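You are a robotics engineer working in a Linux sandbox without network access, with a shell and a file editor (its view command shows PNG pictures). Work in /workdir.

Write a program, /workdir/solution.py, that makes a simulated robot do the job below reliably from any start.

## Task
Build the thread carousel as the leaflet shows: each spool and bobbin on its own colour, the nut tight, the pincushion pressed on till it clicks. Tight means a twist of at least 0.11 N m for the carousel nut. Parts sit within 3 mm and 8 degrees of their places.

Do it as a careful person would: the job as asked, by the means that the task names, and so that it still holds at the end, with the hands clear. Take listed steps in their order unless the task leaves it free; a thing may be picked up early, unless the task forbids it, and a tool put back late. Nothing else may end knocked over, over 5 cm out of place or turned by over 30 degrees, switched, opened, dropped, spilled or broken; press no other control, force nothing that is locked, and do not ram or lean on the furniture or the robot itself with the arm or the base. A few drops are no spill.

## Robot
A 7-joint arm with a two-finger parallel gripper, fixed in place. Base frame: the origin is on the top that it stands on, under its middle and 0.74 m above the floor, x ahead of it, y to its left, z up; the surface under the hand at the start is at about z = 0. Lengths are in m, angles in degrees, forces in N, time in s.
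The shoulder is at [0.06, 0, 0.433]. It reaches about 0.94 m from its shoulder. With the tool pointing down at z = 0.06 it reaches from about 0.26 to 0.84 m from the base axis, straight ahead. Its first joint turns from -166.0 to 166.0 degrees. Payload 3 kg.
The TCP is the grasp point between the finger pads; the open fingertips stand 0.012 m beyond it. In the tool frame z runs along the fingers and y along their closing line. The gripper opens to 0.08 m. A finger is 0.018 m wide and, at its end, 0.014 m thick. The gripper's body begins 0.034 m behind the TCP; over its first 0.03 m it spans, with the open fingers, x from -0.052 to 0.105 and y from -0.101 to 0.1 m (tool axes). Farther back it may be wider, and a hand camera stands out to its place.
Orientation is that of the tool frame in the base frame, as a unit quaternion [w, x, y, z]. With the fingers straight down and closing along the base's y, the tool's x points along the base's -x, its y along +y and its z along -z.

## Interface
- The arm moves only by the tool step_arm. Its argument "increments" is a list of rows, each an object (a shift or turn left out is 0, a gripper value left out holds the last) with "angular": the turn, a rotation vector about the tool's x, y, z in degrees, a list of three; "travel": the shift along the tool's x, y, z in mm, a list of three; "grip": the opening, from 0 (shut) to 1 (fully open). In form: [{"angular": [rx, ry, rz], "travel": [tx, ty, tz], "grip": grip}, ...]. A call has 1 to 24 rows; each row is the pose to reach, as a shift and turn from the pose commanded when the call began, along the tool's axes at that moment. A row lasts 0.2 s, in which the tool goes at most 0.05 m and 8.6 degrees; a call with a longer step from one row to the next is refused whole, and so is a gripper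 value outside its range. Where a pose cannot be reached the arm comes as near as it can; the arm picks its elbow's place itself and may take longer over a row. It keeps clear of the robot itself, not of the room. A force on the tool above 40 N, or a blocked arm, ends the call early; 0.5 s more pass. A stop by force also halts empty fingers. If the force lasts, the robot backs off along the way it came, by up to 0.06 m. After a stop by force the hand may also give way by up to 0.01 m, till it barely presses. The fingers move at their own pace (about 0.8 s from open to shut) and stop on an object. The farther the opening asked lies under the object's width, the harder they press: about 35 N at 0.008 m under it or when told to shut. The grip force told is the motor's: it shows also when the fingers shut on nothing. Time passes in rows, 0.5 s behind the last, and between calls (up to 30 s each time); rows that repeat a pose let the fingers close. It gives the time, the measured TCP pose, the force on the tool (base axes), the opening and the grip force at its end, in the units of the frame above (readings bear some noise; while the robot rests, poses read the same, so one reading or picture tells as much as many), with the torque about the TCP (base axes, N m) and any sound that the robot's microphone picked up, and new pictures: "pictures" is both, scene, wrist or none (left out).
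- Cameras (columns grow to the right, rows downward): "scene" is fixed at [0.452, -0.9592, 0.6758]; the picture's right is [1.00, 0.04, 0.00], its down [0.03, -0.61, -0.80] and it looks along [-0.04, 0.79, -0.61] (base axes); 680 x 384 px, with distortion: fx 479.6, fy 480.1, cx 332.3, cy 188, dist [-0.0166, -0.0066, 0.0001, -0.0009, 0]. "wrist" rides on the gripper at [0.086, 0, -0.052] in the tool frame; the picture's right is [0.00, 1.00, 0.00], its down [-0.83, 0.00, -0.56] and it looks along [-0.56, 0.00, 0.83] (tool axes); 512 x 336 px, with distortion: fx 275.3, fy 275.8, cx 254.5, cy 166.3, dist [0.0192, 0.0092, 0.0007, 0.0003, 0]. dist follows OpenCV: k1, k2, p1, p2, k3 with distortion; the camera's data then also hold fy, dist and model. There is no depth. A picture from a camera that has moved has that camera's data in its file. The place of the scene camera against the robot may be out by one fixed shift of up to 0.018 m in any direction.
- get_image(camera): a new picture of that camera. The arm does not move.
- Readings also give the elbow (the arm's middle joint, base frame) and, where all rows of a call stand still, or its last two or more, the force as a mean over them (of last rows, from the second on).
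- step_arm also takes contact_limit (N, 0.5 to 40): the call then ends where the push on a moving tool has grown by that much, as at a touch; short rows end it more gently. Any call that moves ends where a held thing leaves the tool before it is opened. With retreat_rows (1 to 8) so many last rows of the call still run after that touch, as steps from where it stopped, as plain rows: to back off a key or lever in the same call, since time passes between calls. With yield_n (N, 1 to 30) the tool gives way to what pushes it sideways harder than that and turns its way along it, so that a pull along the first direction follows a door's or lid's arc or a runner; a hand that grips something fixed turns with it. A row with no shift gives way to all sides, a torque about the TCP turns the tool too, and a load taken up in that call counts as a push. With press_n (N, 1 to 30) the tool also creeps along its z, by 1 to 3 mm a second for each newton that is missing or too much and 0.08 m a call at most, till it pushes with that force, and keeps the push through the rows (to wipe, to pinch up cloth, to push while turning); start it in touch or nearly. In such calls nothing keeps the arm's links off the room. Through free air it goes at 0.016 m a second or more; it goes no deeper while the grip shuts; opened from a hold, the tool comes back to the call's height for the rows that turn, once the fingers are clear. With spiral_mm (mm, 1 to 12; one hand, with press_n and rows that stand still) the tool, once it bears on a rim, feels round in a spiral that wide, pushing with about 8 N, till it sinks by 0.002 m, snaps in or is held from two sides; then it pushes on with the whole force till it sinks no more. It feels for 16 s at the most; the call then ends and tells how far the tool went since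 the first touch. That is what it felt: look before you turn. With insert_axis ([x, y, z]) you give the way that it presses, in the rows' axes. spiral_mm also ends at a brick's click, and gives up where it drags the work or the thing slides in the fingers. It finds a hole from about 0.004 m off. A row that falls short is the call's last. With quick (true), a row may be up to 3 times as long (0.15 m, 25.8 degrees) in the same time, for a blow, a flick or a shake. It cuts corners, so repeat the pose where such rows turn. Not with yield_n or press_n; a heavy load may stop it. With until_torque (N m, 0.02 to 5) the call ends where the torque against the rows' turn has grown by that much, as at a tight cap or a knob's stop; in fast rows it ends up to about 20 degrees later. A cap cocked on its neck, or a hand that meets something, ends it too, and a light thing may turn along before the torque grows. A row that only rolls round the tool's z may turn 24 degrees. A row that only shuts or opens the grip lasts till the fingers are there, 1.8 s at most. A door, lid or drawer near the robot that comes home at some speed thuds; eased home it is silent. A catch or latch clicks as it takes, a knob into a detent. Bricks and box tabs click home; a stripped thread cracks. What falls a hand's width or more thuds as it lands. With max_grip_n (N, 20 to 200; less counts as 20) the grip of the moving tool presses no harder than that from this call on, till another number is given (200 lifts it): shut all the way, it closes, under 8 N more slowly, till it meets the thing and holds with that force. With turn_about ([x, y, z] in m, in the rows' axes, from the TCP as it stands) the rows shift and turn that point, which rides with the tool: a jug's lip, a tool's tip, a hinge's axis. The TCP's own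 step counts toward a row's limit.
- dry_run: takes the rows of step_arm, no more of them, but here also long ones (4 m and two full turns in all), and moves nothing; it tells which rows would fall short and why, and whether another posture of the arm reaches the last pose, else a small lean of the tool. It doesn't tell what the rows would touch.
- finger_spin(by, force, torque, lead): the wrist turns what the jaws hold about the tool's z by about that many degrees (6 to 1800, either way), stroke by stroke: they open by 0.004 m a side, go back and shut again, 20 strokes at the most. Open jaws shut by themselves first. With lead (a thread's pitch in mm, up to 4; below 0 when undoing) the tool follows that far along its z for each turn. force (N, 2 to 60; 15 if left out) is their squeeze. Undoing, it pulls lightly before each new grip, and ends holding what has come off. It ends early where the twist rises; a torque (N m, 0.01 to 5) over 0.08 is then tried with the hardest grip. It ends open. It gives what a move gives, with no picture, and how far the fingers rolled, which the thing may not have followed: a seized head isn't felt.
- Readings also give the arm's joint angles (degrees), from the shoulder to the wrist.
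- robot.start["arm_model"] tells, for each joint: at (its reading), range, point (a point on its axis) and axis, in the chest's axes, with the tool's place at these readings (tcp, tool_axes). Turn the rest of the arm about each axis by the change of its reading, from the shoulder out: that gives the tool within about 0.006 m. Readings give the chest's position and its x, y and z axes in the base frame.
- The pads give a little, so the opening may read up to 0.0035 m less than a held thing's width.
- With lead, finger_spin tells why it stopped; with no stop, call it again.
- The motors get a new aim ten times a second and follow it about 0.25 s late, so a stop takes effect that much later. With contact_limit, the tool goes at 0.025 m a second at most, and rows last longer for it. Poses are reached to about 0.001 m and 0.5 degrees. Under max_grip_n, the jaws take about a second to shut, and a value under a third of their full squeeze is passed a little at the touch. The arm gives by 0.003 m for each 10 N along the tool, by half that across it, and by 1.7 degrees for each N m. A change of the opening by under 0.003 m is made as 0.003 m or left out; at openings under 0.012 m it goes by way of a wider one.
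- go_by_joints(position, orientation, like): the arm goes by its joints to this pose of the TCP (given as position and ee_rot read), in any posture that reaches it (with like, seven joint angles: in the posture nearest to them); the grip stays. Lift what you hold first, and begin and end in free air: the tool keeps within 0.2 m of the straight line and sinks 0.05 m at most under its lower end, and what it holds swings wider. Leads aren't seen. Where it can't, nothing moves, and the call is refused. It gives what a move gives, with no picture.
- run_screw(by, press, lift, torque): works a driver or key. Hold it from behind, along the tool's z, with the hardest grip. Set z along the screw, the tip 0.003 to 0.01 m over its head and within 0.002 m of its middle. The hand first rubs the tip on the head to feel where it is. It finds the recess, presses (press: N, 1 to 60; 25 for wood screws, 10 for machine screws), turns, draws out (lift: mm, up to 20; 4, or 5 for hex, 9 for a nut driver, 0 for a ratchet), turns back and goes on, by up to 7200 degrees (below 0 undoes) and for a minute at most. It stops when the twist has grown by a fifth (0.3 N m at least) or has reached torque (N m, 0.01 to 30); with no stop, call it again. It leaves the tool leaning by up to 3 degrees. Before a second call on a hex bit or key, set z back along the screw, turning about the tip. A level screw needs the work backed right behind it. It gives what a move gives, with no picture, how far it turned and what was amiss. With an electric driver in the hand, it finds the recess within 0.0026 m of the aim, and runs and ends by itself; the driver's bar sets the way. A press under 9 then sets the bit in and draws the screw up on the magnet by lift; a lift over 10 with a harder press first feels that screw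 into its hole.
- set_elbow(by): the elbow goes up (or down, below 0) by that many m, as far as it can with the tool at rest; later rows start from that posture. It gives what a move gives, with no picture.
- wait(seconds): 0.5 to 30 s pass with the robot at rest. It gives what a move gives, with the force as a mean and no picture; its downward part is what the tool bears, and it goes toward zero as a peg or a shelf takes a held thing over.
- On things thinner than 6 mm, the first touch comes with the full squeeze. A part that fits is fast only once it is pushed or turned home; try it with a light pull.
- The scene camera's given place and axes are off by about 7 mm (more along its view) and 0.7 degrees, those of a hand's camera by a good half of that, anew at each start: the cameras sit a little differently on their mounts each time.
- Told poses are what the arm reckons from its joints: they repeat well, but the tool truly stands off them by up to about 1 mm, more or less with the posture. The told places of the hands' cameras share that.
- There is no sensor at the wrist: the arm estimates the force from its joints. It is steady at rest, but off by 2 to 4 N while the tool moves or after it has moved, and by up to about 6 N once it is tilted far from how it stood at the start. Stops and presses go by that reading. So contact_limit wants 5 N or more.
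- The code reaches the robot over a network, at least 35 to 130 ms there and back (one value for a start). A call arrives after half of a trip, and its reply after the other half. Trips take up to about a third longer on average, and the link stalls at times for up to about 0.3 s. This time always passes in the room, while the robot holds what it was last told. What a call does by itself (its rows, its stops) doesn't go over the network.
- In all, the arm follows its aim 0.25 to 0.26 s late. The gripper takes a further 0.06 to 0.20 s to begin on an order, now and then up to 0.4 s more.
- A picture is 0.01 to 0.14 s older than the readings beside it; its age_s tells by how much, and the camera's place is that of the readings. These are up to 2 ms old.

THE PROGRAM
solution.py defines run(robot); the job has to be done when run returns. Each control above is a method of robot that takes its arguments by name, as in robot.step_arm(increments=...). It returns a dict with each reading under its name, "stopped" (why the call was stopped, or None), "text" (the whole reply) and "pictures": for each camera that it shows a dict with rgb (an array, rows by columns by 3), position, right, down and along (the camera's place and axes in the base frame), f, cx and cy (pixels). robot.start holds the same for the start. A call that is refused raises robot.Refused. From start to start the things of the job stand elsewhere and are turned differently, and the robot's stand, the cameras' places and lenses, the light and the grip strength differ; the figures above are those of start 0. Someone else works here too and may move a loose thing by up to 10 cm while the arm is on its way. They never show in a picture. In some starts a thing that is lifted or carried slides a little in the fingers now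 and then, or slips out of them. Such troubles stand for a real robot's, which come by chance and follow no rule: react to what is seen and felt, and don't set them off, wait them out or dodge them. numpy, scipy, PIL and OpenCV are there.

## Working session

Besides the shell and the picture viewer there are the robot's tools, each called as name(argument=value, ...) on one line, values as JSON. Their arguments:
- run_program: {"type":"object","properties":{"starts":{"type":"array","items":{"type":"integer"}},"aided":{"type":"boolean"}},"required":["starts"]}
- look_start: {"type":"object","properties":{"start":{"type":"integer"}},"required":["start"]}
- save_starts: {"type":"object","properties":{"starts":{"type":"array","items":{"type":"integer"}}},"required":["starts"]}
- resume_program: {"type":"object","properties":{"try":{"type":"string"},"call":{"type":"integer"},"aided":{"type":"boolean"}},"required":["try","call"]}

Start 0 reads:
t: 0.0
position: [0.4469, -0.1887, 0.3183]
ee_rot: [0.0, 0.0, 1.0, 0.0]
ft_force: [0.0, 0.0, 0.0]
moment: [0.0, 0.0, 0.0]
opening: 0.08
grip_force: 0.1
joint angles: [21.2, -14.7, -48.2, 148.1, -16.1, 42.9, -14.1]
elbow: [0.0569, -0.067, 0.7531]
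chest position: [0.0, -0.0001, 0.433]
chest axes: [[1.0, -0.0002, 0.0], [0.0002, 1.0, 0.0], [0.0, 0.0, 1.0]]
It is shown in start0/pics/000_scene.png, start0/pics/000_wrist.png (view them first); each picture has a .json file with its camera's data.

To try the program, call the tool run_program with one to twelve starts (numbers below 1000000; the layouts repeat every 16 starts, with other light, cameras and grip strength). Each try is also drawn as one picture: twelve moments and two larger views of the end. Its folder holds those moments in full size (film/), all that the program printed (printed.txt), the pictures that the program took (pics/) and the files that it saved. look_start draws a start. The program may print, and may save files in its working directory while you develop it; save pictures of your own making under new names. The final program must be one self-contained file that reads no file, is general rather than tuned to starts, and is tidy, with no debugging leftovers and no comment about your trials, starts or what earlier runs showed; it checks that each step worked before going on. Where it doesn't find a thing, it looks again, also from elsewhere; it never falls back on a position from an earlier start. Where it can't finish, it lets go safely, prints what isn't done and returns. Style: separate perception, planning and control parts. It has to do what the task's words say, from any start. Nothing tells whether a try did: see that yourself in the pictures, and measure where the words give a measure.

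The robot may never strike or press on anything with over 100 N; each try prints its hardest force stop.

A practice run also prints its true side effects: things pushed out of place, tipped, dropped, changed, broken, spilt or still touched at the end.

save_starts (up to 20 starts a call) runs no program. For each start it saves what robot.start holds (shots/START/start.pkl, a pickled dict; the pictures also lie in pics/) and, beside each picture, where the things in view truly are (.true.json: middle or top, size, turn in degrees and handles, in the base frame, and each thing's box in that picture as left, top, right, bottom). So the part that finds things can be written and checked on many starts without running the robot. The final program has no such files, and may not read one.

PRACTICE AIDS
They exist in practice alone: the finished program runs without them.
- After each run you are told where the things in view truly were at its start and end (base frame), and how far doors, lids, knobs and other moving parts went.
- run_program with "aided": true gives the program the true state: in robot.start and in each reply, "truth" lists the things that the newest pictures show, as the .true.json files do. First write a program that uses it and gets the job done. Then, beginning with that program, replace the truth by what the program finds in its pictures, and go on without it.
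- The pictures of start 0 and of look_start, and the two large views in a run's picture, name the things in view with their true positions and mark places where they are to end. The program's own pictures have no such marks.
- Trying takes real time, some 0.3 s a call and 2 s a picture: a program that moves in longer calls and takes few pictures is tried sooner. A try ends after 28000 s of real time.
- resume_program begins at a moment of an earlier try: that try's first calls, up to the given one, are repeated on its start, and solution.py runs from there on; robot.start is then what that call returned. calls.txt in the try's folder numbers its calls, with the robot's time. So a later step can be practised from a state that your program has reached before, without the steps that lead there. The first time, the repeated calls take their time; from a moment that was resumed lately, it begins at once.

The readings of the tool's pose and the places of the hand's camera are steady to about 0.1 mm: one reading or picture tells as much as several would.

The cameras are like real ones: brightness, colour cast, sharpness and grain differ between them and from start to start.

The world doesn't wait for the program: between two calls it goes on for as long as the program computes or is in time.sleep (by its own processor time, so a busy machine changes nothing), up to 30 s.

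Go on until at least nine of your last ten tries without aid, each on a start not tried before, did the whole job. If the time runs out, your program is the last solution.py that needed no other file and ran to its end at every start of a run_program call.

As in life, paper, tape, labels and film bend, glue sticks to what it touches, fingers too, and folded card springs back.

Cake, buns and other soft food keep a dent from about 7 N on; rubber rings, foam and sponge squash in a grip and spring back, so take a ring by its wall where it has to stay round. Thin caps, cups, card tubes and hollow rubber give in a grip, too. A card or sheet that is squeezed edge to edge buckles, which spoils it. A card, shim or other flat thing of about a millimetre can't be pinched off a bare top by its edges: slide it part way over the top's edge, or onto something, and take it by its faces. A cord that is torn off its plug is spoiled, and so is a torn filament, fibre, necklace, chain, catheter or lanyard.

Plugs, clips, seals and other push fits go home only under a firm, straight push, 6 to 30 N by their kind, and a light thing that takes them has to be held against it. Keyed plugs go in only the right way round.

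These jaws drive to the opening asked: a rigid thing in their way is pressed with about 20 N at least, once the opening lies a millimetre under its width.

```bash
cd /workdir; ls -laR . | head -50; cat start0/pics/*.json; nproc; python3 -c "import cv2, numpy, scipy; print(cv2.__version__, numpy.__version__, scipy.__version__)"
```

```text
.:
total 16
drwxr-xr-x  4 agent agent 4096 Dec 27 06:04 .
drwxr-xr-x 22 root  root  4096 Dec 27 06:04 ..
drwxr-xr-x  2 agent agent 4096 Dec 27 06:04 pics
drwxr-xr-x  3 agent agent 4096 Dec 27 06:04 start0

./pics:
total 8
drwxr-xr-x 2 agent agent 4096 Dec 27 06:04 .
drwxr-xr-x 4 agent agent 4096 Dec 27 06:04 ..

./start0:
total 12
drwxr-xr-x 3 agent agent 4096 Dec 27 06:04 .
drwxr-xr-x 4 agent agent 4096 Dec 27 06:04 ..
drwxr-xr-x 2 agent agent 4096 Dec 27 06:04 pics

./start0/pics:
total 640
drwxr-xr-x 2 agent agent   4096 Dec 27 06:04 .
drwxr-xr-x 3 agent agent   4096 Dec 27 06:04 ..
-rw-r--r-- 1 agent agent    276 Jan  1  1970 000_scene.json
-rw-r--r-- 1 agent agent 375837 Jan  1  1970 000_scene.png
-rw-r--r-- 1 agent agent    274 Jan  1  1970 000_wrist.json
-rw-r--r-- 1 agent agent 258354 Jan  1  1970 000_wrist.png
{"position": [0.452, -0.9592, 0.6758], "right": [0.999, 0.0448, 0.0], "down": [0.0272, -0.6055, -0.7954], "along": [-0.0356, 0.7946, -0.6061], "f": 479.6, "cx": 332.3, "cy": 188.0, "fy": 480.1, "dist": [-0.0166, -0.0066, 0.0001, -0.0009, 0], "model": "radial", "age_s": 0.042}{"position": [0.3603, -0.1894, 0.3706], "right": [0.0002, 1.0, -0.0004], "down": [0.8264, 0.0001, 0.5631], "along": [0.5631, -0.0005, -0.8264], "f": 275.3, "cx": 254.5, "cy": 166.3, "fy": 275.8, "dist": [0.0192, 0.0092, 0.0007, 0.0003, 0], "model": "radial", "age_s": 0.038}2
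4.12.0 2.3.5 1.16.1
```

View /workdir/start0/pics/000_scene.png

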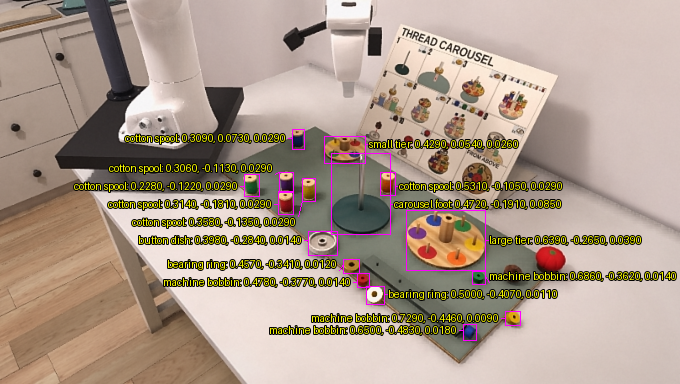

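View /workdir/start0/pics/000_wrist.png

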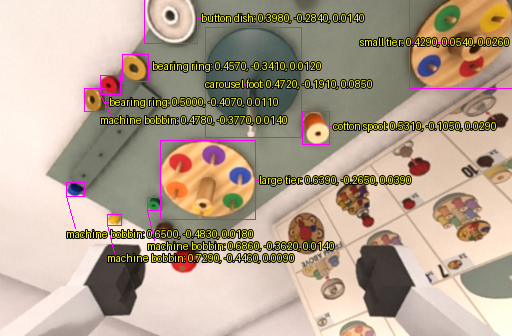

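save_starts(starts=[0,1,2,3,4,5,6,7,8,9,10,11,12,13,14,15])

```text
shots/0: start.pkl, pics/000_scene.true.json, pics/000_wrist.true.json
shots/1: start.pkl, pics/000_scene.true.json, pics/000_wrist.true.json
shots/2: start.pkl, pics/000_scene.true.json, pics/000_wrist.true.json
shots/3: start.pkl, pics/000_scene.true.json, pics/000_wrist.true.json
shots/4: start.pkl, pics/000_scene.true.json, pics/000_wrist.true.json
shots/5: start.pkl, pics/000_scene.true.json, pics/000_wrist.true.json
shots/6: start.pkl, pics/000_scene.true.json, pics/000_wrist.true.json
shots/7: start.pkl, pics/000_scene.true.json, pics/000_wrist.true.json
shots/8: start.pkl, pics/000_scene.true.json, pics/000_wrist.true.json
shots/9: start.pkl, pics/000_scene.true.json, pics/000_wrist.true.json
shots/10: start.pkl, pics/000_scene.true.json, pics/000_wrist.true.json
shots/11: start.pkl, pics/000_scene.true.json, pics/000_wrist.true.json
shots/12: start.pkl, pics/000_scene.true.json, pics/000_wrist.true.json
shots/13: start.pkl, pics/000_scene.true.json, pics/000_wrist.true.json
shots/14: start.pkl, pics/000_scene.true.json, pics/000_wrist.true.json
shots/15: start.pkl, pics/000_scene.true.json, pics/000_wrist.true.json
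```

```bash
cd /workdir; ls -R shots/0; cat shots/0/pics/000_scene.true.json; echo; python3 -c "
import pickle
d=pickle.load(open('shots/0/start.pkl','rb'))
for k,v in d.items():
    if k=='pictures':
        for c,p in v.items(): print(c,{a:(b if a!='rgb' else b.shape) for a,b in p.items()})
    else: print(k,v)
"
```

```text
shots/0:
pics
start.pkl

shots/0/pics:
000_scene.json
000_scene.png
000_scene.true.json
000_wrist.json
000_wrist.png
000_wrist.true.json
{"time_s": 0.0, "things": [{"name": "carousel foot", "centre": [0.472, -0.191, 0.085], "size": [0.124, 0.124, 0.154], "yaw": -45.0, "tilt": 0, "foot_top_z": [0.008, 0.162], "box": [331, 153, 390, 234]}, {"name": "bearing ring", "centre": [0.457, -0.341, 0.012], "size": [0.03, 0.03, 0.008], "yaw": 150.0, "tilt": 0, "foot_top_z": [0.008, 0.016], "box": [343, 259, 359, 273]}, {"name": "bearing ring", "centre": [0.5, -0.407, 0.011], "size": [0.03, 0.03, 0.008], "yaw": -33.0, "tilt": 29, "foot_top_z": [-0.002, 0.023], "box": [366, 286, 384, 304]}, {"name": "large tier", "centre": [0.639, -0.265, 0.039], "size": [0.152, 0.152, 0.062], "yaw": -45.0, "tilt": 0, "foot_top_z": [0.008, 0.07], "box": [406, 210, 485, 270]}, {"name": "cotton spool", "centre": [0.228, -0.122, 0.029], "size": [0.029, 0.029, 0.042], "yaw": 33.0, "tilt": 0, "foot_top_z": [0.008, 0.05], "box": [244, 174, 259, 196]}, {"name": "cotton spool", "centre": [0.314, -0.181, 0.029], "size": [0.029, 0.029, 0.042], "yaw": -49.0, "tilt": 0, "foot_top_z": [0.008, 0.05], "box": [278, 191, 293, 214]}, {"name": "cotton spool", "centre": [0.306, -0.113, 0.029], "size": [0.029, 0.029, 0.042], "yaw": -10.0, "tilt": 0, "foot_top_z": [0.008, 0.05], "box": [279, 172, 293, 192]}, {"name": "cotton spool", "centre": [0.358, -0.135, 0.029], "size": [0.029, 0.029, 0.042], "yaw":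 167.0, "tilt": 0, "foot_top_z": [0.008, 0.05], "box": [302, 178, 315, 201]}, {"name": "cotton spool", "centre": [0.309, 0.073, 0.029], "size": [0.029, 0.029, 0.042], "yaw": 114.0, "tilt": 0, "foot_top_z": [0.008, 0.05], "box": [292, 129, 304, 149]}, {"name": "cotton spool", "centre": [0.531, -0.105, 0.029], "size": [0.029, 0.029, 0.042], "yaw": -69.0, "tilt": 0, "foot_top_z": [0.008, 0.05], "box": [380, 172, 395, 195]}, {"name": "small tier", "centre": [0.429, 0.054, 0.026], "size": [0.104, 0.104, 0.036], "yaw": 134.0, "tilt": 0, "foot_top_z": [0.008, 0.044], "box": [324, 136, 365, 163]}, {"name": "machine bobbin", "centre": [0.65, -0.483, 0.018], "size": [0.021, 0.021, 0.012], "yaw": 47.0, "tilt": 90, "foot_top_z": [0.003, 0.033], "box": [463, 324, 476, 340]}, {"name": "machine bobbin", "centre": [0.478, -0.377, 0.014], "size": [0.021, 0.021, 0.012], "yaw": 94.0, "tilt": 0, "foot_top_z": [0.008, 0.02], "box": [357, 273, 369, 287]}, {"name": "machine bobbin", "centre": [0.686, -0.362, 0.014], "size": [0.021, 0.021, 0.012], "yaw": -142.0, "tilt": 0, "foot_top_z": [0.008, 0.02], "box": [472, 271, 485, 284]}, {"name": "machine bobbin", "centre": [0.729, -0.446, 0.009], "size": [0.021, 0.021, 0.012], "yaw": -7.0, "tilt": 24, "foot_top_z": [-0.002, 0.021], "box": [505, 311, 520, 325]}, {"name": "button dish", "centre": [0.398, -0.284, 0.014], "size": [0.056, 0.056, 0.012], "yaw": -44.0, "tilt": 0, "foot_top_z": [0.008, 0.02], "box": [308, 231, 337, 255]}]}
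stopped None
text t: 0.0
position: [0.4469, -0.1887, 0.3183]
ee_rot: [0.0, 0.0, 1.0, 0.0]
ft_force: [0.0, 0.0, 0.0]
moment: [0.0, 0.0, 0.0]
opening: 0.08
grip_force: 0.1
joint angles: [21.2, -14.7, -48.2, 148.1, -16.1, 42.9, -14.1]
elbow: [0.0569, -0.067, 0.7531]
chest position: [0.0, -0.0001, 0.433]
chest axes: [[1.0, -0.0002, 0.0], [0.0002, 1.0, 0.0], [0.0, 0.0, 1.0]]
t 0.0
position [0.4469, -0.1887, 0.3183]
ee_rot [0.0, 0.0, 1.0, 0.0]
ft_force [0.0, 0.0, 0.0]
moment [0.0, 0.0, 0.0]
opening 0.08
grip_force 0.1
joint angles [21.2, -14.7, -48.2, 148.1, -16.1, 42.9, -14.1]
elbow [0.0569, -0.067, 0.7531]
chest position [0.0, -0.0001, 0.433]
chest axes [[1.0, -0.0002, 0.0], [0.0002, 1.0, 0.0], [0.0, 0.0, 1.0]]
scene {'position': array([ 0.452 , -0.9592,  0.6758]), 'right': array([0.999 , 0.0448, 0.    ]), 'down': array([ 0.0272, -0.6055, -0.7954]), 'along': array([-0.0356,  0.7946, -0.6061]), 'f': 479.6, 'cx': 332.3, 'cy': 188.0, 'fy': 480.1, 'dist': array([-0.0166, -0.0066,  0.0001, -0.0009,  0.    ]), 'model': 'radial', 'age_s': 0.042, 'rgb': (384, 680, 3)}
wrist {'position': array([ 0.3603, -0.1894,  0.3706]), 'right': array([ 2.e-04,  1.e+00, -4.e-04]), 'down': array([8.264e-01, 1.000e-04, 5.631e-01]), 'along': array([ 5.631e-01, -5.000e-04, -8.264e-01]), 'f': 275.3, 'cx': 254.5, 'cy': 166.3, 'fy': 275.8, 'dist': array([0.0192, 0.0092, 0.0007, 0.0003, 0.    ]), 'model': 'radial', 'age_s': 0.038, 'rgb': (336, 512, 3)}
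arm_model {'at': [21.21, -14.66, -48.19, 148.11, -16.09, 42.93, -14.07], 'range': [[-164.0, 164.0], [-99.0, 99.0], [-164.0, 164.0], [6.0, 174.0], [-164.0, 164.0], [-33.0, 179.0], [-209.0, 119.0]], 'point': [[0.06, 0.0, 0.0], [0.06, 0.0, 0.0], [-0.0146, -0.0289, 0.3057], [0.0573, -0.067, 0.3197], [0.3616, -0.1671, 0.0925], [0.3616, -0.1671, 0.0925], [0.447, -0.1886, -0.0145]], 'axis': [[0.0, 0.0, 1.0], [-0.3617, 0.9323, 0.0], [-0.236, -0.0916, 0.9674], [0.431, 0.8824, 0.1887], [0.6605, -0.1661, -0.7322], [0.2437, 0.9698, -0.0001], [-0.0001, -0.0001, -1.0]], 'slides': [False, False, False, False, False, False, False], 'tcp': [0.447, -0.1886, -0.1145], 'tool_axes': [[-1.0, 0.0006, 0.0001], [0.0006, 1.0, -0.0001], [-0.0001, -0.0001, -1.0]]}
```

```bash
cd /workdir; mkdir -p v; python3 -c "
import cv2,numpy as np
ims=[cv2.imread(f'shots/{i}/pics/000_scene.png') for i in range(16)]
for k in range(4):
    a=ims[4*k:4*k+4]
    cv2.imwrite(f'v/sc{k}.png',np.vstack([np.hstack(a[:2]),np.hstack(a[2:])]))
ims=[cv2.imread(f'shots/{i}/pics/000_wrist.png') for i in range(16)]
cv2.imwrite('v/wr.png',np.vstack([np.hstack(ims[4*k:4*k+4]) for k in range(4)]))
im=cv2.imread('shots/0/pics/000_scene.png')
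cv2.imwrite('v/a.png',cv2.resize(im[10:220,350:570],None,fx=5,fy=5,interpolation=cv2.INTER_CUBIC))
"
```

```text
(no output)
```

View /workdir/v/sc0.png

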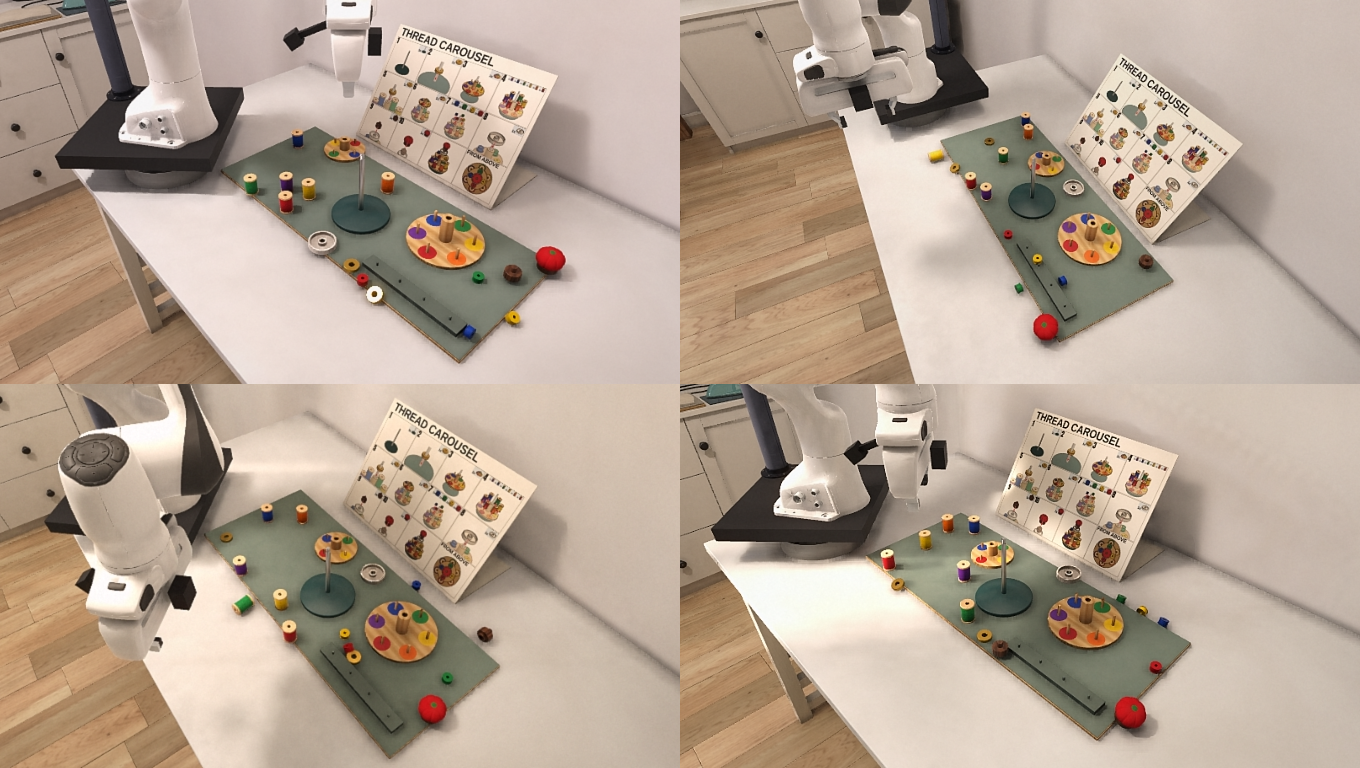

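View /workdir/v/a.png

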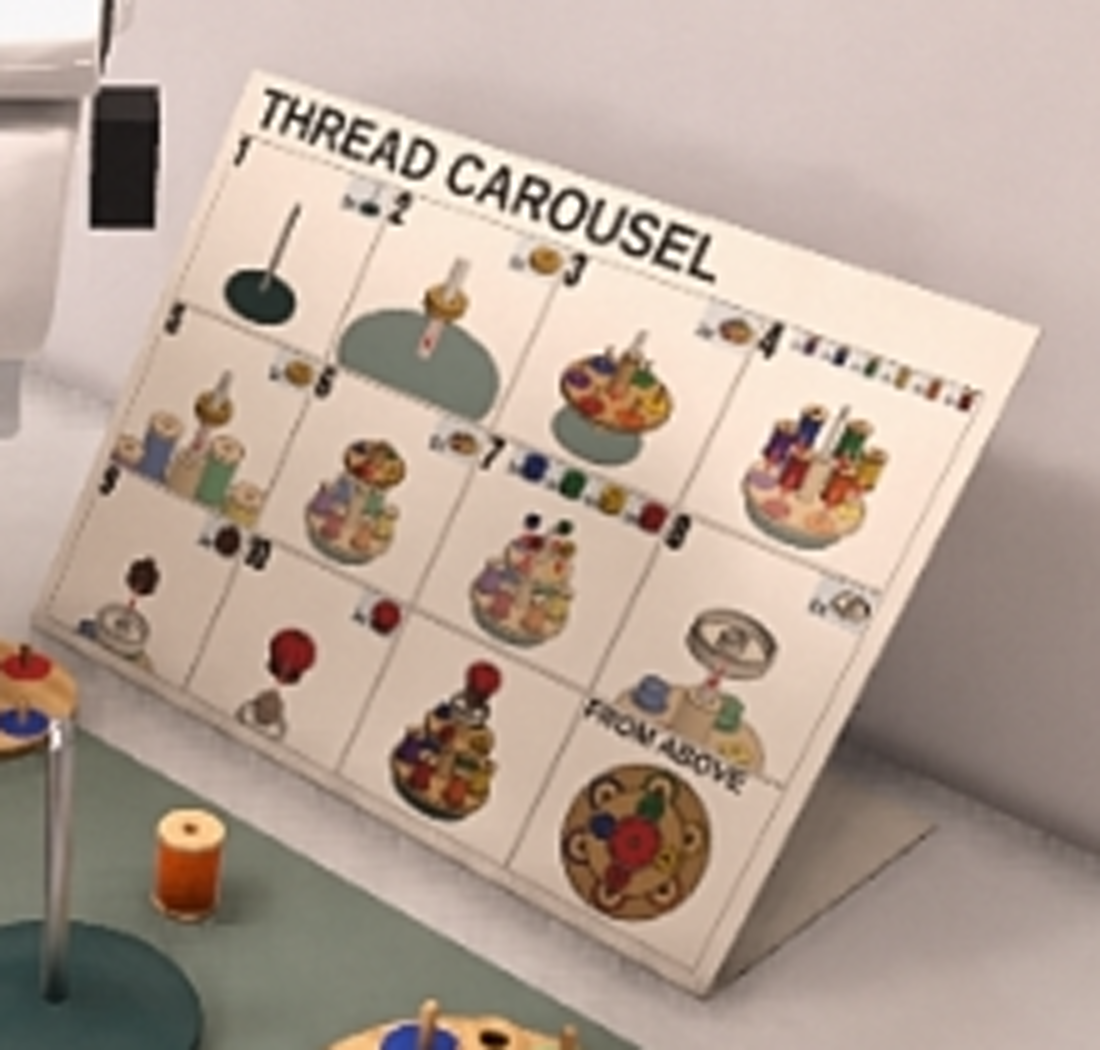

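View /workdir/v/sc1.png

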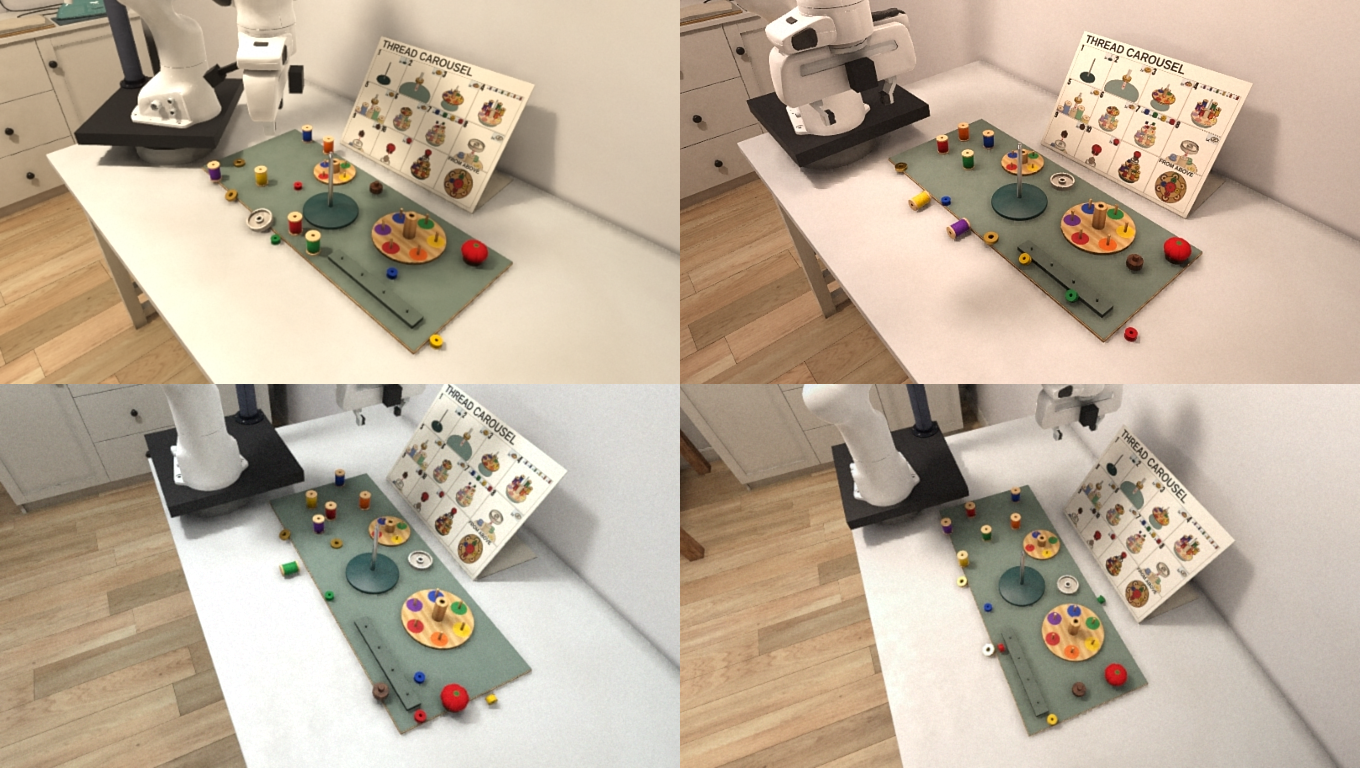

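View /workdir/v/sc2.png

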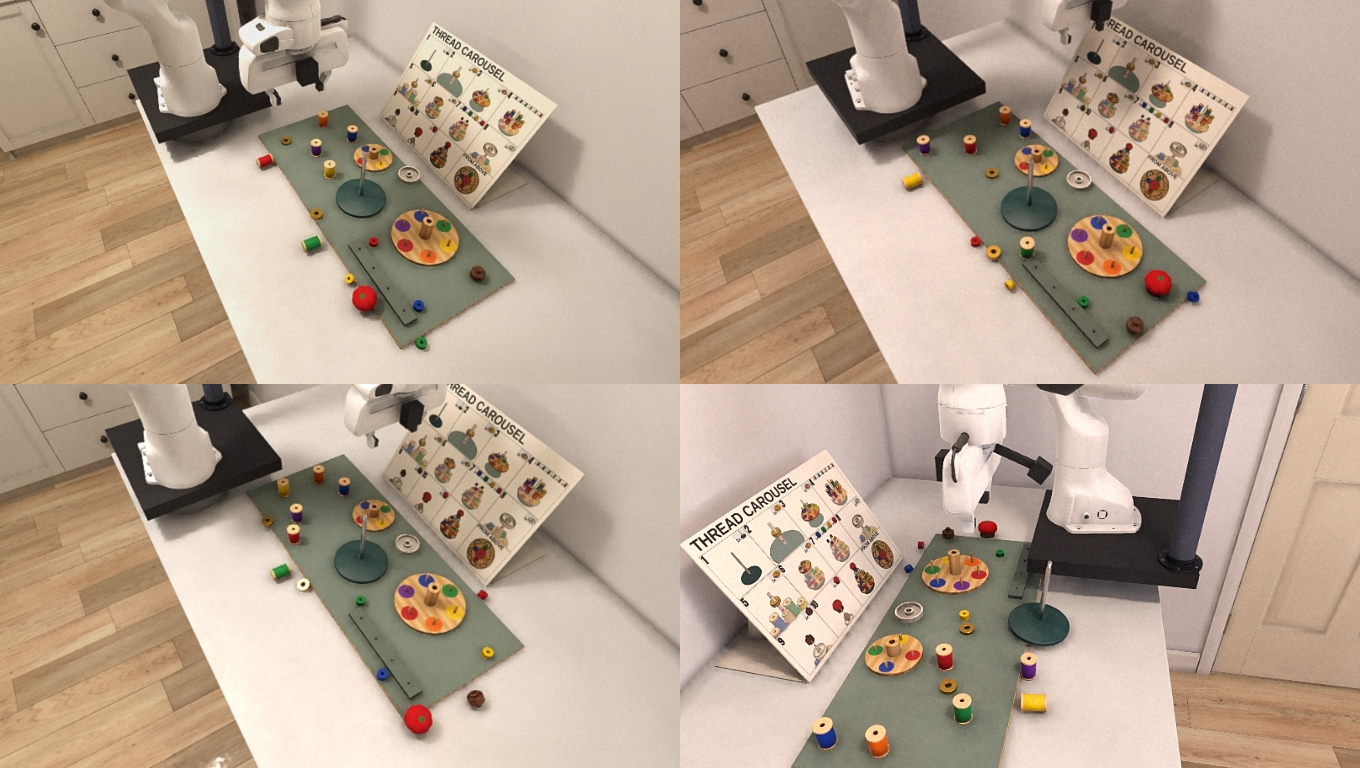

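View /workdir/v/sc3.png

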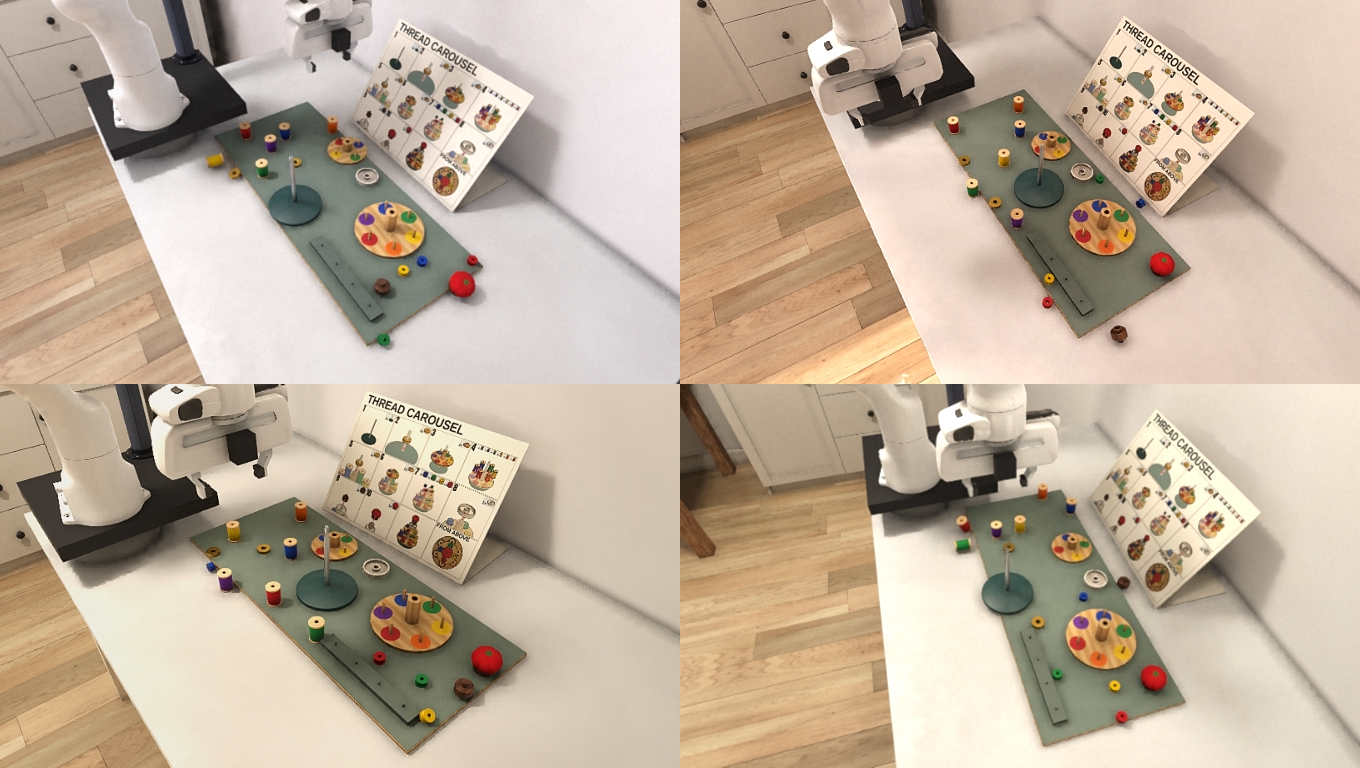

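```bash
cd /workdir; python3 -c "
import json,pickle
for i in range(16):
    d=pickle.load(open(f'shots/{i}/start.pkl','rb'))
    print('==',i,d['position'],d['ee_rot'],d['joint angles'],d['chest position'], d['pictures']['scene']['position'])
    seen=set()
    out=[]
    for c in ['scene','wrist']:
        for t in json.load(open(f'shots/{i}/pics/000_{c}.true.json'))['things']:
            k=(t['name'],tuple(t['centre']))
            if k in seen: continue
            seen.add(k)
            if t['tilt']!=0 or t['name'] in ('carousel foot',) or t['foot_top_z'][0]!=0.008 or i<1 and t['name'] not in('cotton spool','machine bobbin'):
                print('   ',t['name'],t['centre'],t['size'] if i<2 else '',t['yaw'],t['tilt'],t['foot_top_z'])
    from collections import Counter
    print('   ',dict(Counter(k[0].split()[-1] for k in seen)))
"
```

```text
== 0 [0.4469, -0.1887, 0.3183] [0.0, 0.0, 1.0, 0.0] [21.2, -14.7, -48.2, 148.1, -16.1, 42.9, -14.1] [0.0, -0.0001, 0.433] [ 0.452  -0.9592  0.6758]
    carousel foot [0.472, -0.191, 0.085] [0.124, 0.124, 0.154] -45.0 0 [0.008, 0.162]
    bearing ring [0.457, -0.341, 0.012] [0.03, 0.03, 0.008] 150.0 0 [0.008, 0.016]
    bearing ring [0.5, -0.407, 0.011] [0.03, 0.03, 0.008] -33.0 29 [-0.002, 0.023]
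    large tier [0.639, -0.265, 0.039] [0.152, 0.152, 0.062] -45.0 0 [0.008, 0.07]
    small tier [0.429, 0.054, 0.026] [0.104, 0.104, 0.036] 134.0 0 [0.008, 0.044]
    machine bobbin [0.65, -0.483, 0.018] [0.021, 0.021, 0.012] 47.0 90 [0.003, 0.033]
    machine bobbin [0.729, -0.446, 0.009] [0.021, 0.021, 0.012] -7.0 24 [-0.002, 0.021]
    button dish [0.398, -0.284, 0.014] [0.056, 0.056, 0.012] -44.0 0 [0.008, 0.02]
    {'ring': 2, 'spool': 6, 'tier': 2, 'dish': 1, 'bobbin': 4, 'foot': 1}
== 1 [0.4552, -0.1681, 0.3178] [0.0, 0.001, 1.0, 0.0] [18.7, -13.5, -42.7, 148.4, -13.5, 42.4, -13.0] [0.0, 0.0, 0.4329] [ 1.1472 -0.1732  0.7698]
    carousel foot [0.56, 0.161, 0.085] [0.124, 0.124, 0.154] 2.0 0 [0.008, 0.162]
    bearing ring [0.354, 0.02, 0.01] [0.03, 0.03, 0.008] 138.0 26 [-0.003, 0.023]
    cotton spool [0.284, -0.013, 0.014] [0.029, 0.029, 0.042] 178.0 90 [-0.006, 0.034]
    machine bobbin [0.803, 0.11, 0.018] [0.021, 0.021, 0.012] 178.0 90 [0.003, 0.033]
    machine bobbin [0.774, 0.018, 0.01] [0.021, 0.021, 0.012] 4.0 90 [-0.003, 0.023]
    machine bobbin [0.734, 0.084, 0.024] [0.021, 0.021, 0.012] -79.0 0 [0.018, 0.03]
    {'foot': 1, 'ring': 2, 'spool': 6, 'tier': 2, 'bobbin': 4, 'dish': 1}
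== 2 [0.2601, -0.4461, 0.2537] [0.0, 0.001, 1.0, 0.001] [-64.0, 7.2, -1.8, 139.5, 0.4, 33.4, -66.0] [-0.0, 0.0001, 0.4331] [ 0.5545 -0.8103  0.8111]
    carousel foot [0.469, -0.182, 0.085]  -45.0 0 [0.008, 0.162]
    cotton spool [0.289, -0.236, 0.014]  -37.0 90 [-0.004, 0.031]
    machine bobbin [0.666, -0.122, 0.006]  -32.0 0 [0.0, 0.012]
    machine bobbin [0.53, -0.317, 0.019]  -153.0 38 [0.006, 0.031]
    {'dish': 1, 'ring': 2, 'bobbin': 4, 'spool': 6, 'foot': 1, 'tier': 2}
== 3 [0.3266, -0.3101, 0.2956] [0.0, 0.0, 1.0, 0.0] [-48.4, -10.6, -1.0, 153.4, -0.3, 37.1, -49.1] [0.0001, -0.0001, 0.433] [ 0.482  -1.0124  0.6664]
    carousel foot [0.469, -0.253, 0.085]  -45.0 0 [0.008, 0.162]
    bearing ring [0.231, -0.21, 0.009]  -126.0 22 [-0.001, 0.019]
    machine bobbin [0.795, -0.324, 0.01]  163.0 26 [-0.002, 0.021]
    machine bobbin [0.721, -0.253, 0.01]  168.0 29 [-0.002, 0.022]
    machine bobbin [0.758, -0.293, 0.01]  -45.0 90 [-0.005, 0.025]
    {'bobbin': 4, 'ring': 2, 'spool': 6, 'foot': 1, 'tier': 2, 'dish': 1}
== 4 [0.3383, -0.3579, 0.2845] [0.0, 0.0, 1.0, 0.0] [-51.6, -2.0, -0.5, 145.6, 0.0, 36.4, -52.1] [-0.0002, 0.0002, 0.4332] [ 0.4589 -1.0526  0.6437]
    carousel foot [0.434, -0.284, 0.085]  -46.0 0 [0.008, 0.162]
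    bearing ring [0.202, -0.238, 0.01]  134.0 24 [0.0, 0.019]
    machine bobbin [0.324, -0.377, 0.006]  -92.0 0 [0.0, 0.012]
    machine bobbin [0.621, -0.605, 0.006]  138.0 0 [0.0, 0.012]
    button dish [0.284, -0.325, 0.012]  152.0 14 [-0.002, 0.027]
    {'bobbin': 4, 'dish': 1, 'spool': 6, 'foot': 1, 'tier': 2, 'ring': 2}
== 5 [0.4727, -0.0906, 0.336] [-0.002, 0.0, 1.0, 0.001] [3.6, -13.9, -16.3, 148.8, -5.3, 44.8, -8.4] [0.0001, 0.0001, 0.4331] [ 1.1052 -0.3205  0.6618]
    carousel foot [0.51, 0.203, 0.085]  0.0 0 [0.008, 0.162]
    cotton spool [0.493, 0.05, 0.014]  0.0 90 [-0.004, 0.031]
    cotton spool [0.364, 0.039, 0.014]  7.0 90 [-0.004, 0.031]
    machine bobbin [0.881, 0.116, 0.006]  -46.0 0 [0.0, 0.012]
    machine bobbin [0.769, 0.094, 0.019]  -77.0 35 [0.007, 0.03]
    machine bobbin [0.651, 0.092, 0.018]  124.0 29 [0.006, 0.03]
    {'bobbin': 4, 'spool': 6, 'tier': 2, 'ring': 2, 'dish': 1, 'foot': 1}
== 6 [0.2611, 0.3572, 0.2823] [0.0, 0.0, 1.0, 0.0] [57.7, -8.5, 3.0, 153.7, 0.7, 34.7, 60.1] [-0.0, -0.0002, 0.433] [ 1.024  -0.1171  0.7785]
    carousel foot [0.46, 0.253, 0.085]  0.0 0 [0.008, 0.162]
    bearing ring [0.255, 0.115, 0.009]  72.0 22 [-0.001, 0.02]
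    cotton spool [0.369, 0.084, 0.014]  -3.0 90 [-0.006, 0.034]
    machine bobbin [0.827, 0.308, 0.01]  85.0 90 [-0.003, 0.023]
    {'ring': 2, 'bobbin': 4, 'spool': 6, 'foot': 1, 'tier': 2, 'dish': 1}
== 7 [0.2828, 0.4607, 0.3159] [0.0, 0.0, 1.0, -0.001] [63.8, 3.1, 0.4, 133.3, 0.0, 43.7, 64.2] [-0.0001, 0.0, 0.433] [0.9387 0.0289 0.8631]
    carousel foot [0.46, 0.253, 0.085]  0.0 0 [0.008, 0.162]
    bearing ring [0.595, 0.11, 0.008]  34.0 17 [-0.002, 0.018]
    bearing ring [0.386, 0.11, 0.008]  0.0 17 [0.0, 0.017]
    machine bobbin [0.606, 0.139, 0.018]  -177.0 90 [0.005, 0.031]
    machine bobbin [0.577, 0.429, 0.011]  136.0 41 [-0.003, 0.025]
    {'spool': 6, 'foot': 1, 'ring': 2, 'tier': 2, 'bobbin': 4, 'dish': 1}
== 8 [0.4684, 0.1291, 0.3308] [0.0, 0.001, 1.0, 0.0] [15.2, -11.9, 2.4, 148.3, 0.7, 43.6, 17.1] [0.0002, -0.0002, 0.4331] [ 1.0634 -0.136   0.768 ]
    carousel foot [0.525, 0.252, 0.085]  -1.0 0 [0.008, 0.162]
    cotton spool [0.585, 0.082, 0.014]  -6.0 90 [-0.004, 0.031]
    cotton spool [0.289, 0.099, 0.014]  179.0 90 [-0.006, 0.034]
    machine bobbin [0.885, 0.157, 0.006]  16.0 0 [0.0, 0.012]
    machine bobbin [0.702, 0.11, 0.01]  -157.0 26 [-0.002, 0.021]
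    {'dish': 1, 'ring': 2, 'spool': 6, 'tier': 2, 'bobbin': 4, 'foot': 1}
== 9 [0.3497, 0.3367, 0.3015] [0.0, -0.001, 1.0, 0.0] [45.5, -5.7, 3.9, 146.8, 0.5, 38.9, 48.8] [-0.0, -0.0001, 0.433] [ 0.9812 -0.2925  0.8179]
    carousel foot [0.482, 0.11, 0.085]  2.0 0 [0.008, 0.162]
    cotton spool [0.266, -0.064, 0.014]  175.0 90 [-0.004, 0.031]
    machine bobbin [0.834, 0.24, 0.011]  102.0 39 [-0.001, 0.023]
    machine bobbin [0.488, -0.032, 0.006]  96.0 0 [0.0, 0.012]
    machine bobbin [0.614, -0.032, 0.01]  -176.0 90 [-0.003, 0.023]
    {'spool': 6, 'dish': 1, 'tier': 2, 'bobbin': 4, 'ring': 2, 'foot': 1}
== 10 [0.4192, 0.3334, 0.3062] [0.0, -0.001, 1.0, 0.0] [42.7, 0.8, 0.1, 137.9, 0.0, 41.2, 42.8] [-0.0001, 0.0001, 0.4331] [ 0.9798 -0.1254  0.8277]
    carousel foot [0.46, 0.253, 0.085]  0.0 0 [0.008, 0.162]
    bearing ring [0.448, 0.109, 0.008]  29.0 16 [-0.001, 0.018]
    cotton spool [0.394, 0.08, 0.014]  178.0 90 [-0.006, 0.034]
    machine bobbin [0.672, 0.432, 0.01]  -23.0 29 [-0.002, 0.022]
    {'bobbin': 4, 'foot': 1, 'ring': 2, 'spool': 6, 'tier': 2, 'dish': 1}
== 11 [0.1964, 0.4224, 0.314] [0.0, 0.0, 1.0, 0.0] [69.4, -7.3, 2.8, 146.3, 0.5, 40.9, 71.7] [-0.0001, -0.0001, 0.433] [0.048  1.0525 0.6258]
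    carousel foot [0.1, 0.309, 0.083]  -83.0 6 [-0.001, 0.167]
    cotton spool [0.109, 0.441, 0.021]  -107.0 0 [0.0, 0.042]
    cotton spool [0.09, 0.513, 0.014]  -83.0 90 [-0.004, 0.031]
    machine bobbin [0.433, 0.166, 0.01]  62.0 26 [-0.002, 0.021]
    machine bobbin [0.44, 0.059, 0.01]  96.0 90 [-0.003, 0.023]
    {'ring': 2, 'spool': 6, 'foot': 1, 'tier': 2, 'dish': 1, 'bobbin': 4}
== 12 [0.3471, 0.3473, 0.2766] [0.001, 0.0, 1.0, 0.0] [49.4, -1.4, 1.1, 146.4, -0.1, 34.9, 50.5] [0.0, -0.0002, 0.4331] [ 1.0318 -0.1174  0.7376]
    carousel foot [0.455, 0.181, 0.085]  22.0 0 [0.008, 0.162]
    bearing ring [0.279, 0.108, 0.008]  172.0 16 [-0.001, 0.017]
    cotton spool [0.214, 0.084, 0.014]  170.0 90 [-0.006, 0.034]
    machine bobbin [0.819, 0.153, 0.01]  -146.0 28 [-0.002, 0.022]
    {'spool': 6, 'bobbin': 4, 'tier': 2, 'ring': 2, 'dish': 1, 'foot': 1}
== 13 [0.4507, -0.0828, 0.346] [-0.001, 0.001, 1.0, 0.001] [-7.8, -18.7, -4.3, 152.4, -1.8, 46.5, -10.5] [0.0001, -0.0, 0.4328] [ 1.0386 -0.1935  0.8291]
    carousel foot [0.51, 0.203, 0.085]  0.0 0 [0.008, 0.162]
    cotton spool [0.437, 0.058, 0.021]  -105.0 0 [0.0, 0.042]
    machine bobbin [0.673, 0.39, 0.01]  -174.0 90 [-0.003, 0.023]
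    machine bobbin [0.769, 0.06, 0.006]  -147.0 0 [0.0, 0.012]
    {'bobbin': 4, 'ring': 2, 'spool': 6, 'tier': 2, 'dish': 1, 'foot': 1}
== 14 [0.4756, 0.0967, 0.3091] [0.0, -0.001, 1.0, -0.001] [10.6, -9.5, 2.5, 149.7, 0.6, 39.8, 12.6] [-0.0002, -0.0002, 0.4329] [ 1.0543 -0.2007  0.6479]
    carousel foot [0.487, 0.262, 0.085]  0.0 0 [0.008, 0.162]
    cotton spool [0.344, 0.114, 0.021]  -38.0 0 [0.0, 0.042]
    machine bobbin [0.272, 0.118, 0.01]  0.0 90 [-0.003, 0.023]
    machine bobbin [0.817, 0.192, 0.018]  57.0 33 [0.006, 0.031]
    {'bobbin': 4, 'spool': 6, 'tier': 2, 'ring': 2, 'foot': 1, 'dish': 1}
== 15 [0.4645, 0.1403, 0.3424] [0.0, -0.001, 1.0, 0.0] [17.5, -13.2, 1.6, 147.6, 0.5, 45.5, 18.6] [-0.0001, 0.0001, 0.4328] [ 1.0383 -0.0083  0.7956]
    carousel foot [0.452, 0.156, 0.085]  88.0 0 [0.008, 0.162]
    cotton spool [0.267, 0.086, 0.014]  -1.0 90 [-0.004, 0.031]
    cotton spool [0.202, 0.104, 0.024]  92.0 17 [-0.001, 0.049]
    {'spool': 6, 'bobbin': 4, 'tier': 2, 'ring': 2, 'foot': 1, 'dish': 1}
```

```bash
cd /workdir; cat > solution.py <<'EOF'
import numpy as np, os, sys, time, pickle
from scipy.spatial.transform import Rotation as Rot
def Rq(q): return Rot.from_quat([q[1],q[2],q[3],q[0]]).as_matrix()
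def toolR(yaw,pitch=0):
    return Rot.from_euler('z',yaw,degrees=True).as_matrix()@np.diag([-1.,1,-1])@Rot.from_euler('y',pitch,degrees=True).as_matrix()
class A:
    def __init__(s,r): s.r=r; s.l=r.start
    def move(s,p,R,grip=None,**kw):
        p0=np.array(s.l['position']);R0=Rq(s.l['ee_rot'])
        d=R0.T@(np.array(p)-p0); w=Rot.from_matrix(R0.T@R).as_rotvec(degrees=True)
        n=int(max(1,np.ceil(np.linalg.norm(d)/.04),np.ceil(np.linalg.norm(w)/8)))
        rows=[dict(travel=list(d*1000*k/n),angular=list(w*k/n)) for k in range(1,n+1)]
        if grip is not None: rows[0]['grip']=grip
        t=time.time()
        s.l=s.r.step_arm(increments=rows,**kw)
        print('err',np.round((np.array(s.l['position'])-p)*1000,1),s.l['stopped'],s.l['joint angles'],round(time.time()-t,2))
        return s.l
    def look(s,tgt,yaw,pitch,dist):
        R=toolR(yaw,pitch)
        p=np.array(tgt)-R@(np.array([.086,0,-.052])+dist*np.array([-.563,0,.826]))
        s.move(p,R,pictures='wrist')
def run(robot):
    print(os.getcwd(),os.listdir('.'),os.path.exists('/workdir/shots'),os.cpu_count(),sys.version)
    print([m for m in dir(robot) if not m.startswith('_')])
    a=A(robot)
    print(robot.start.get('truth'))
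    a.look([.64,-.05,.15],35,-10,.30)
    print(a.l['text']); print(a.l.keys())
    print(robot.dry_run(increments=[dict(travel=[-600,0,0])]))
    a.move([.45,-.19,.3],toolR(0))
    a.look([.472,-.191,.16],0,0,.17)
    a.move([.5,-.3,.25],toolR(-30))
    a.look([.639,-.265,.04],-40,0,.2)
    a.look([.73,-.33,.03],-40,0,.22)
    print(a.l.get('truth'))
    a.look([.70,-.43,.01],-40,0,.17)
    a.look([.478,-.377,.01],-40,0,.15)
    a.look([.398,-.284,.01],-40,0,.15)
    a.look([.31,-.15,.03],-20,0,.17)
    a.move([.35,0,.25],toolR(0))
    a.look([.429,.054,.03],0,0,.18)
    a.move([.35,0,.25],toolR(0),pictures='both')
EOF
```

```text
(no output)
```

run_program(starts=[0], aided=true)

```text
start 0: the program ran to its end; ended at 22 s after 14 calls; force stops 0; side effects: none; picture: runs/002_start0/film.png
truly, at the start (base frame, m): carousel foot middle [0.472, -0.191, 0.085], turned -45.0 degrees; bearing ring middle [0.457, -0.341, 0.012], turned 150.0 degrees; bearing ring middle [0.5, -0.407, 0.011], turned -33.0 degrees; large tier middle [0.639, -0.265, 0.039], turned -45.0 degrees; cotton spool middle [0.228, -0.122, 0.029], turned 33.0 degrees; cotton spool middle [0.314, -0.181, 0.029], turned -49.0 degrees; cotton spool middle [0.306, -0.113, 0.029], turned -10.0 degrees; cotton spool middle [0.358, -0.135, 0.029], turned 167.0 degrees; cotton spool middle [0.309, 0.073, 0.029], turned 114.0 degrees; cotton spool middle [0.531, -0.105, 0.029], turned -69.0 degrees; small tier middle [0.429, 0.054, 0.026], turned 134.0 degrees; machine bobbin middle [0.65, -0.483, 0.018], turned 47.0 degrees; machine bobbin middle [0.478, -0.377, 0.014], turned 94.0 degrees; machine bobbin middle [0.686, -0.362, 0.014], turned -142.0 degrees; machine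 bobbin middle [0.729, -0.446, 0.009], turned -7.0 degrees; button dish middle [0.398, -0.284, 0.014], turned -44.0 degrees
truly, at the end (base frame, m): carousel foot middle [0.472, -0.191, 0.085], turned -45.0 degrees; bearing ring middle [0.457, -0.341, 0.012], turned 150.0 degrees; bearing ring middle [0.5, -0.407, 0.011], turned -33.0 degrees; large tier middle [0.639, -0.265, 0.039], turned -45.0 degrees; cotton spool middle [0.228, -0.122, 0.029], turned 33.0 degrees; cotton spool middle [0.314, -0.181, 0.029], turned -49.0 degrees; cotton spool middle [0.306, -0.113, 0.029], turned -10.0 degrees; cotton spool middle [0.358, -0.135, 0.029], turned 167.0 degrees; cotton spool middle [0.309, 0.073, 0.029], turned 114.0 degrees; cotton spool middle [0.531, -0.105, 0.029], turned -69.0 degrees; small tier middle [0.429, 0.054, 0.026], turned 134.0 degrees; machine bobbin middle [0.65, -0.483, 0.018], turned 47.0 degrees; machine bobbin middle [0.478, -0.377, 0.014], turned 94.0 degrees; machine bobbin middle [0.686, -0.362, 0.014], turned -142.0 degrees; machine bobbin middle [0.729, -0.446, 0.009], turned -7.0 degrees; button dish middle [0.398, -0.284, 0.014], turned -44.0 degrees
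.03, 0.03, 0.008], 'yaw': -33.0, 'tilt': 29, 'foot_top_z': [-0.002, 0.023]}, {'name': 'large tier', 'centre': [0.639, -0.265, 0.039], 'size': [0.152, 0.152, 0.062], 'yaw': -45.0, 'tilt': 0, 'foot_top_z': [0.008, 0.07]}, {'name': 'cotton spool', 'centre': [0.228, -0.122, 0.029], 'size': [0.029, 0.029, 0.042], 'yaw': 33.0, 'tilt': 0, 'foot_top_z': [0.008, 0.05]}, {'name': 'cotton spool', 'centre': [0.314, -0.181, 0.029], 'size': [0.029, 0.029, 0.042], 'yaw': -49.0, 'tilt': 0, 'foot_top_z': [0.008, 0.05]}, {'name': 'cotton spool', 'centre': [0.306, -0.113, 0.029], 'size': [0.029, 0.029, 0.042], 'yaw': -10.0, 'tilt': 0, 'foot_top_z': [0.008, 0.05]}, {'name': 'cotton spool', 'centre': [0.358, -0.135, 0.029], 'size': [0.029, 0.029, 0.042], 'yaw': 167.0, 'tilt': 0, 'foot_top_z': [0.008, 0.05]}, {'name': 'cotton spool', 'centre': [0.309, 0.073, 0.029], 'size': [0.029, 0.029, 0.042], 'yaw': 114.0, 'tilt': 0, 'foot_top_z': [0.008, 0.05]}, {'name': 'cotton spool', 'centre': [0.531, -0.105, 0.029], 'size': [0.029, 0.029, 0.042], 'yaw': -69.0, 'tilt': 0, 'foot_top_z': [0.008, 0.05]}, {'name': 'small tier', 'centre': [0.429, 0.054, 0.026], 'size': [0.104, 0.104, 0.036], 'yaw': 134.0, 'tilt': 0, 'foot_top_z': [0.008, 0.044]}, {'name': 'machine bobbin', 'centre': [0.65, -0.483, 0.018], 'size': [0.021, 0.021, 0.012], 'yaw': 47.0, 'tilt': 90, 'foot_top_z': [0.003, 0.033]}, {'name': 'machine bobbin', 'centre': [0.478, -0.377, 0.014], 'size': [0.021, 0.021, 0.012], 'yaw': 94.0, 'tilt': 0, 'foot_top_z': [0.008, 0.02]}, {'name': 'machine bobbin', 'centre': [0.686, -0.362, 0.014], 'size': [0.021, 0.021, 0.012], 'yaw': -142.0, 'tilt': 0, 'foot_top_z': [0.008, 0.02]}, {'name': 'machine bobbin', 'centre': [0.729, -0.446, 0.009], 'size': [0.021, 0.021, 0.012], 'yaw': -7.0, 'tilt': 24, 'foot_top_z':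 [-0.002, 0.021]}, {'name': 'button dish', 'centre': [0.398, -0.284, 0.014], 'size': [0.056, 0.056, 0.012], 'yaw': -44.0, 'tilt': 0, 'foot_top_z': [0.008, 0.02]}]
err [-0.2 -0.2  0.9] None [-15.0, 71.7, -31.4, 61.0, 36.7, 55.9, -8.5] 0.55
err [0.3 0.3 0.1] None [-7.8, 47.3, -30.5, 116.5, 49.8, 29.3, -35.4] 0.65
err [1.  0.5 1.2] None [-4.6, 35.8, -25.1, 138.0, 57.9, 16.9, -42.0] 0.62
err [ 0.3 -0.   0.4] None [-7.1, 17.5, -6.0, 162.3, 83.3, 2.1, -76.0] 0.67
err [-1.   0.9 -0.1] None [120.8, 66.1, -101.3, 169.0, 73.9, 68.5, -47.5] 0.85
err [ 0.5  0.4 -0.5] None [100.6, 65.0, -69.6, 152.2, 95.5, 58.9, -48.8] 0.74
err [-0.7  0.5  0.2] None [120.8, 64.6, -101.9, 169.2, 73.8, 67.4, -47.8] 0.86
```

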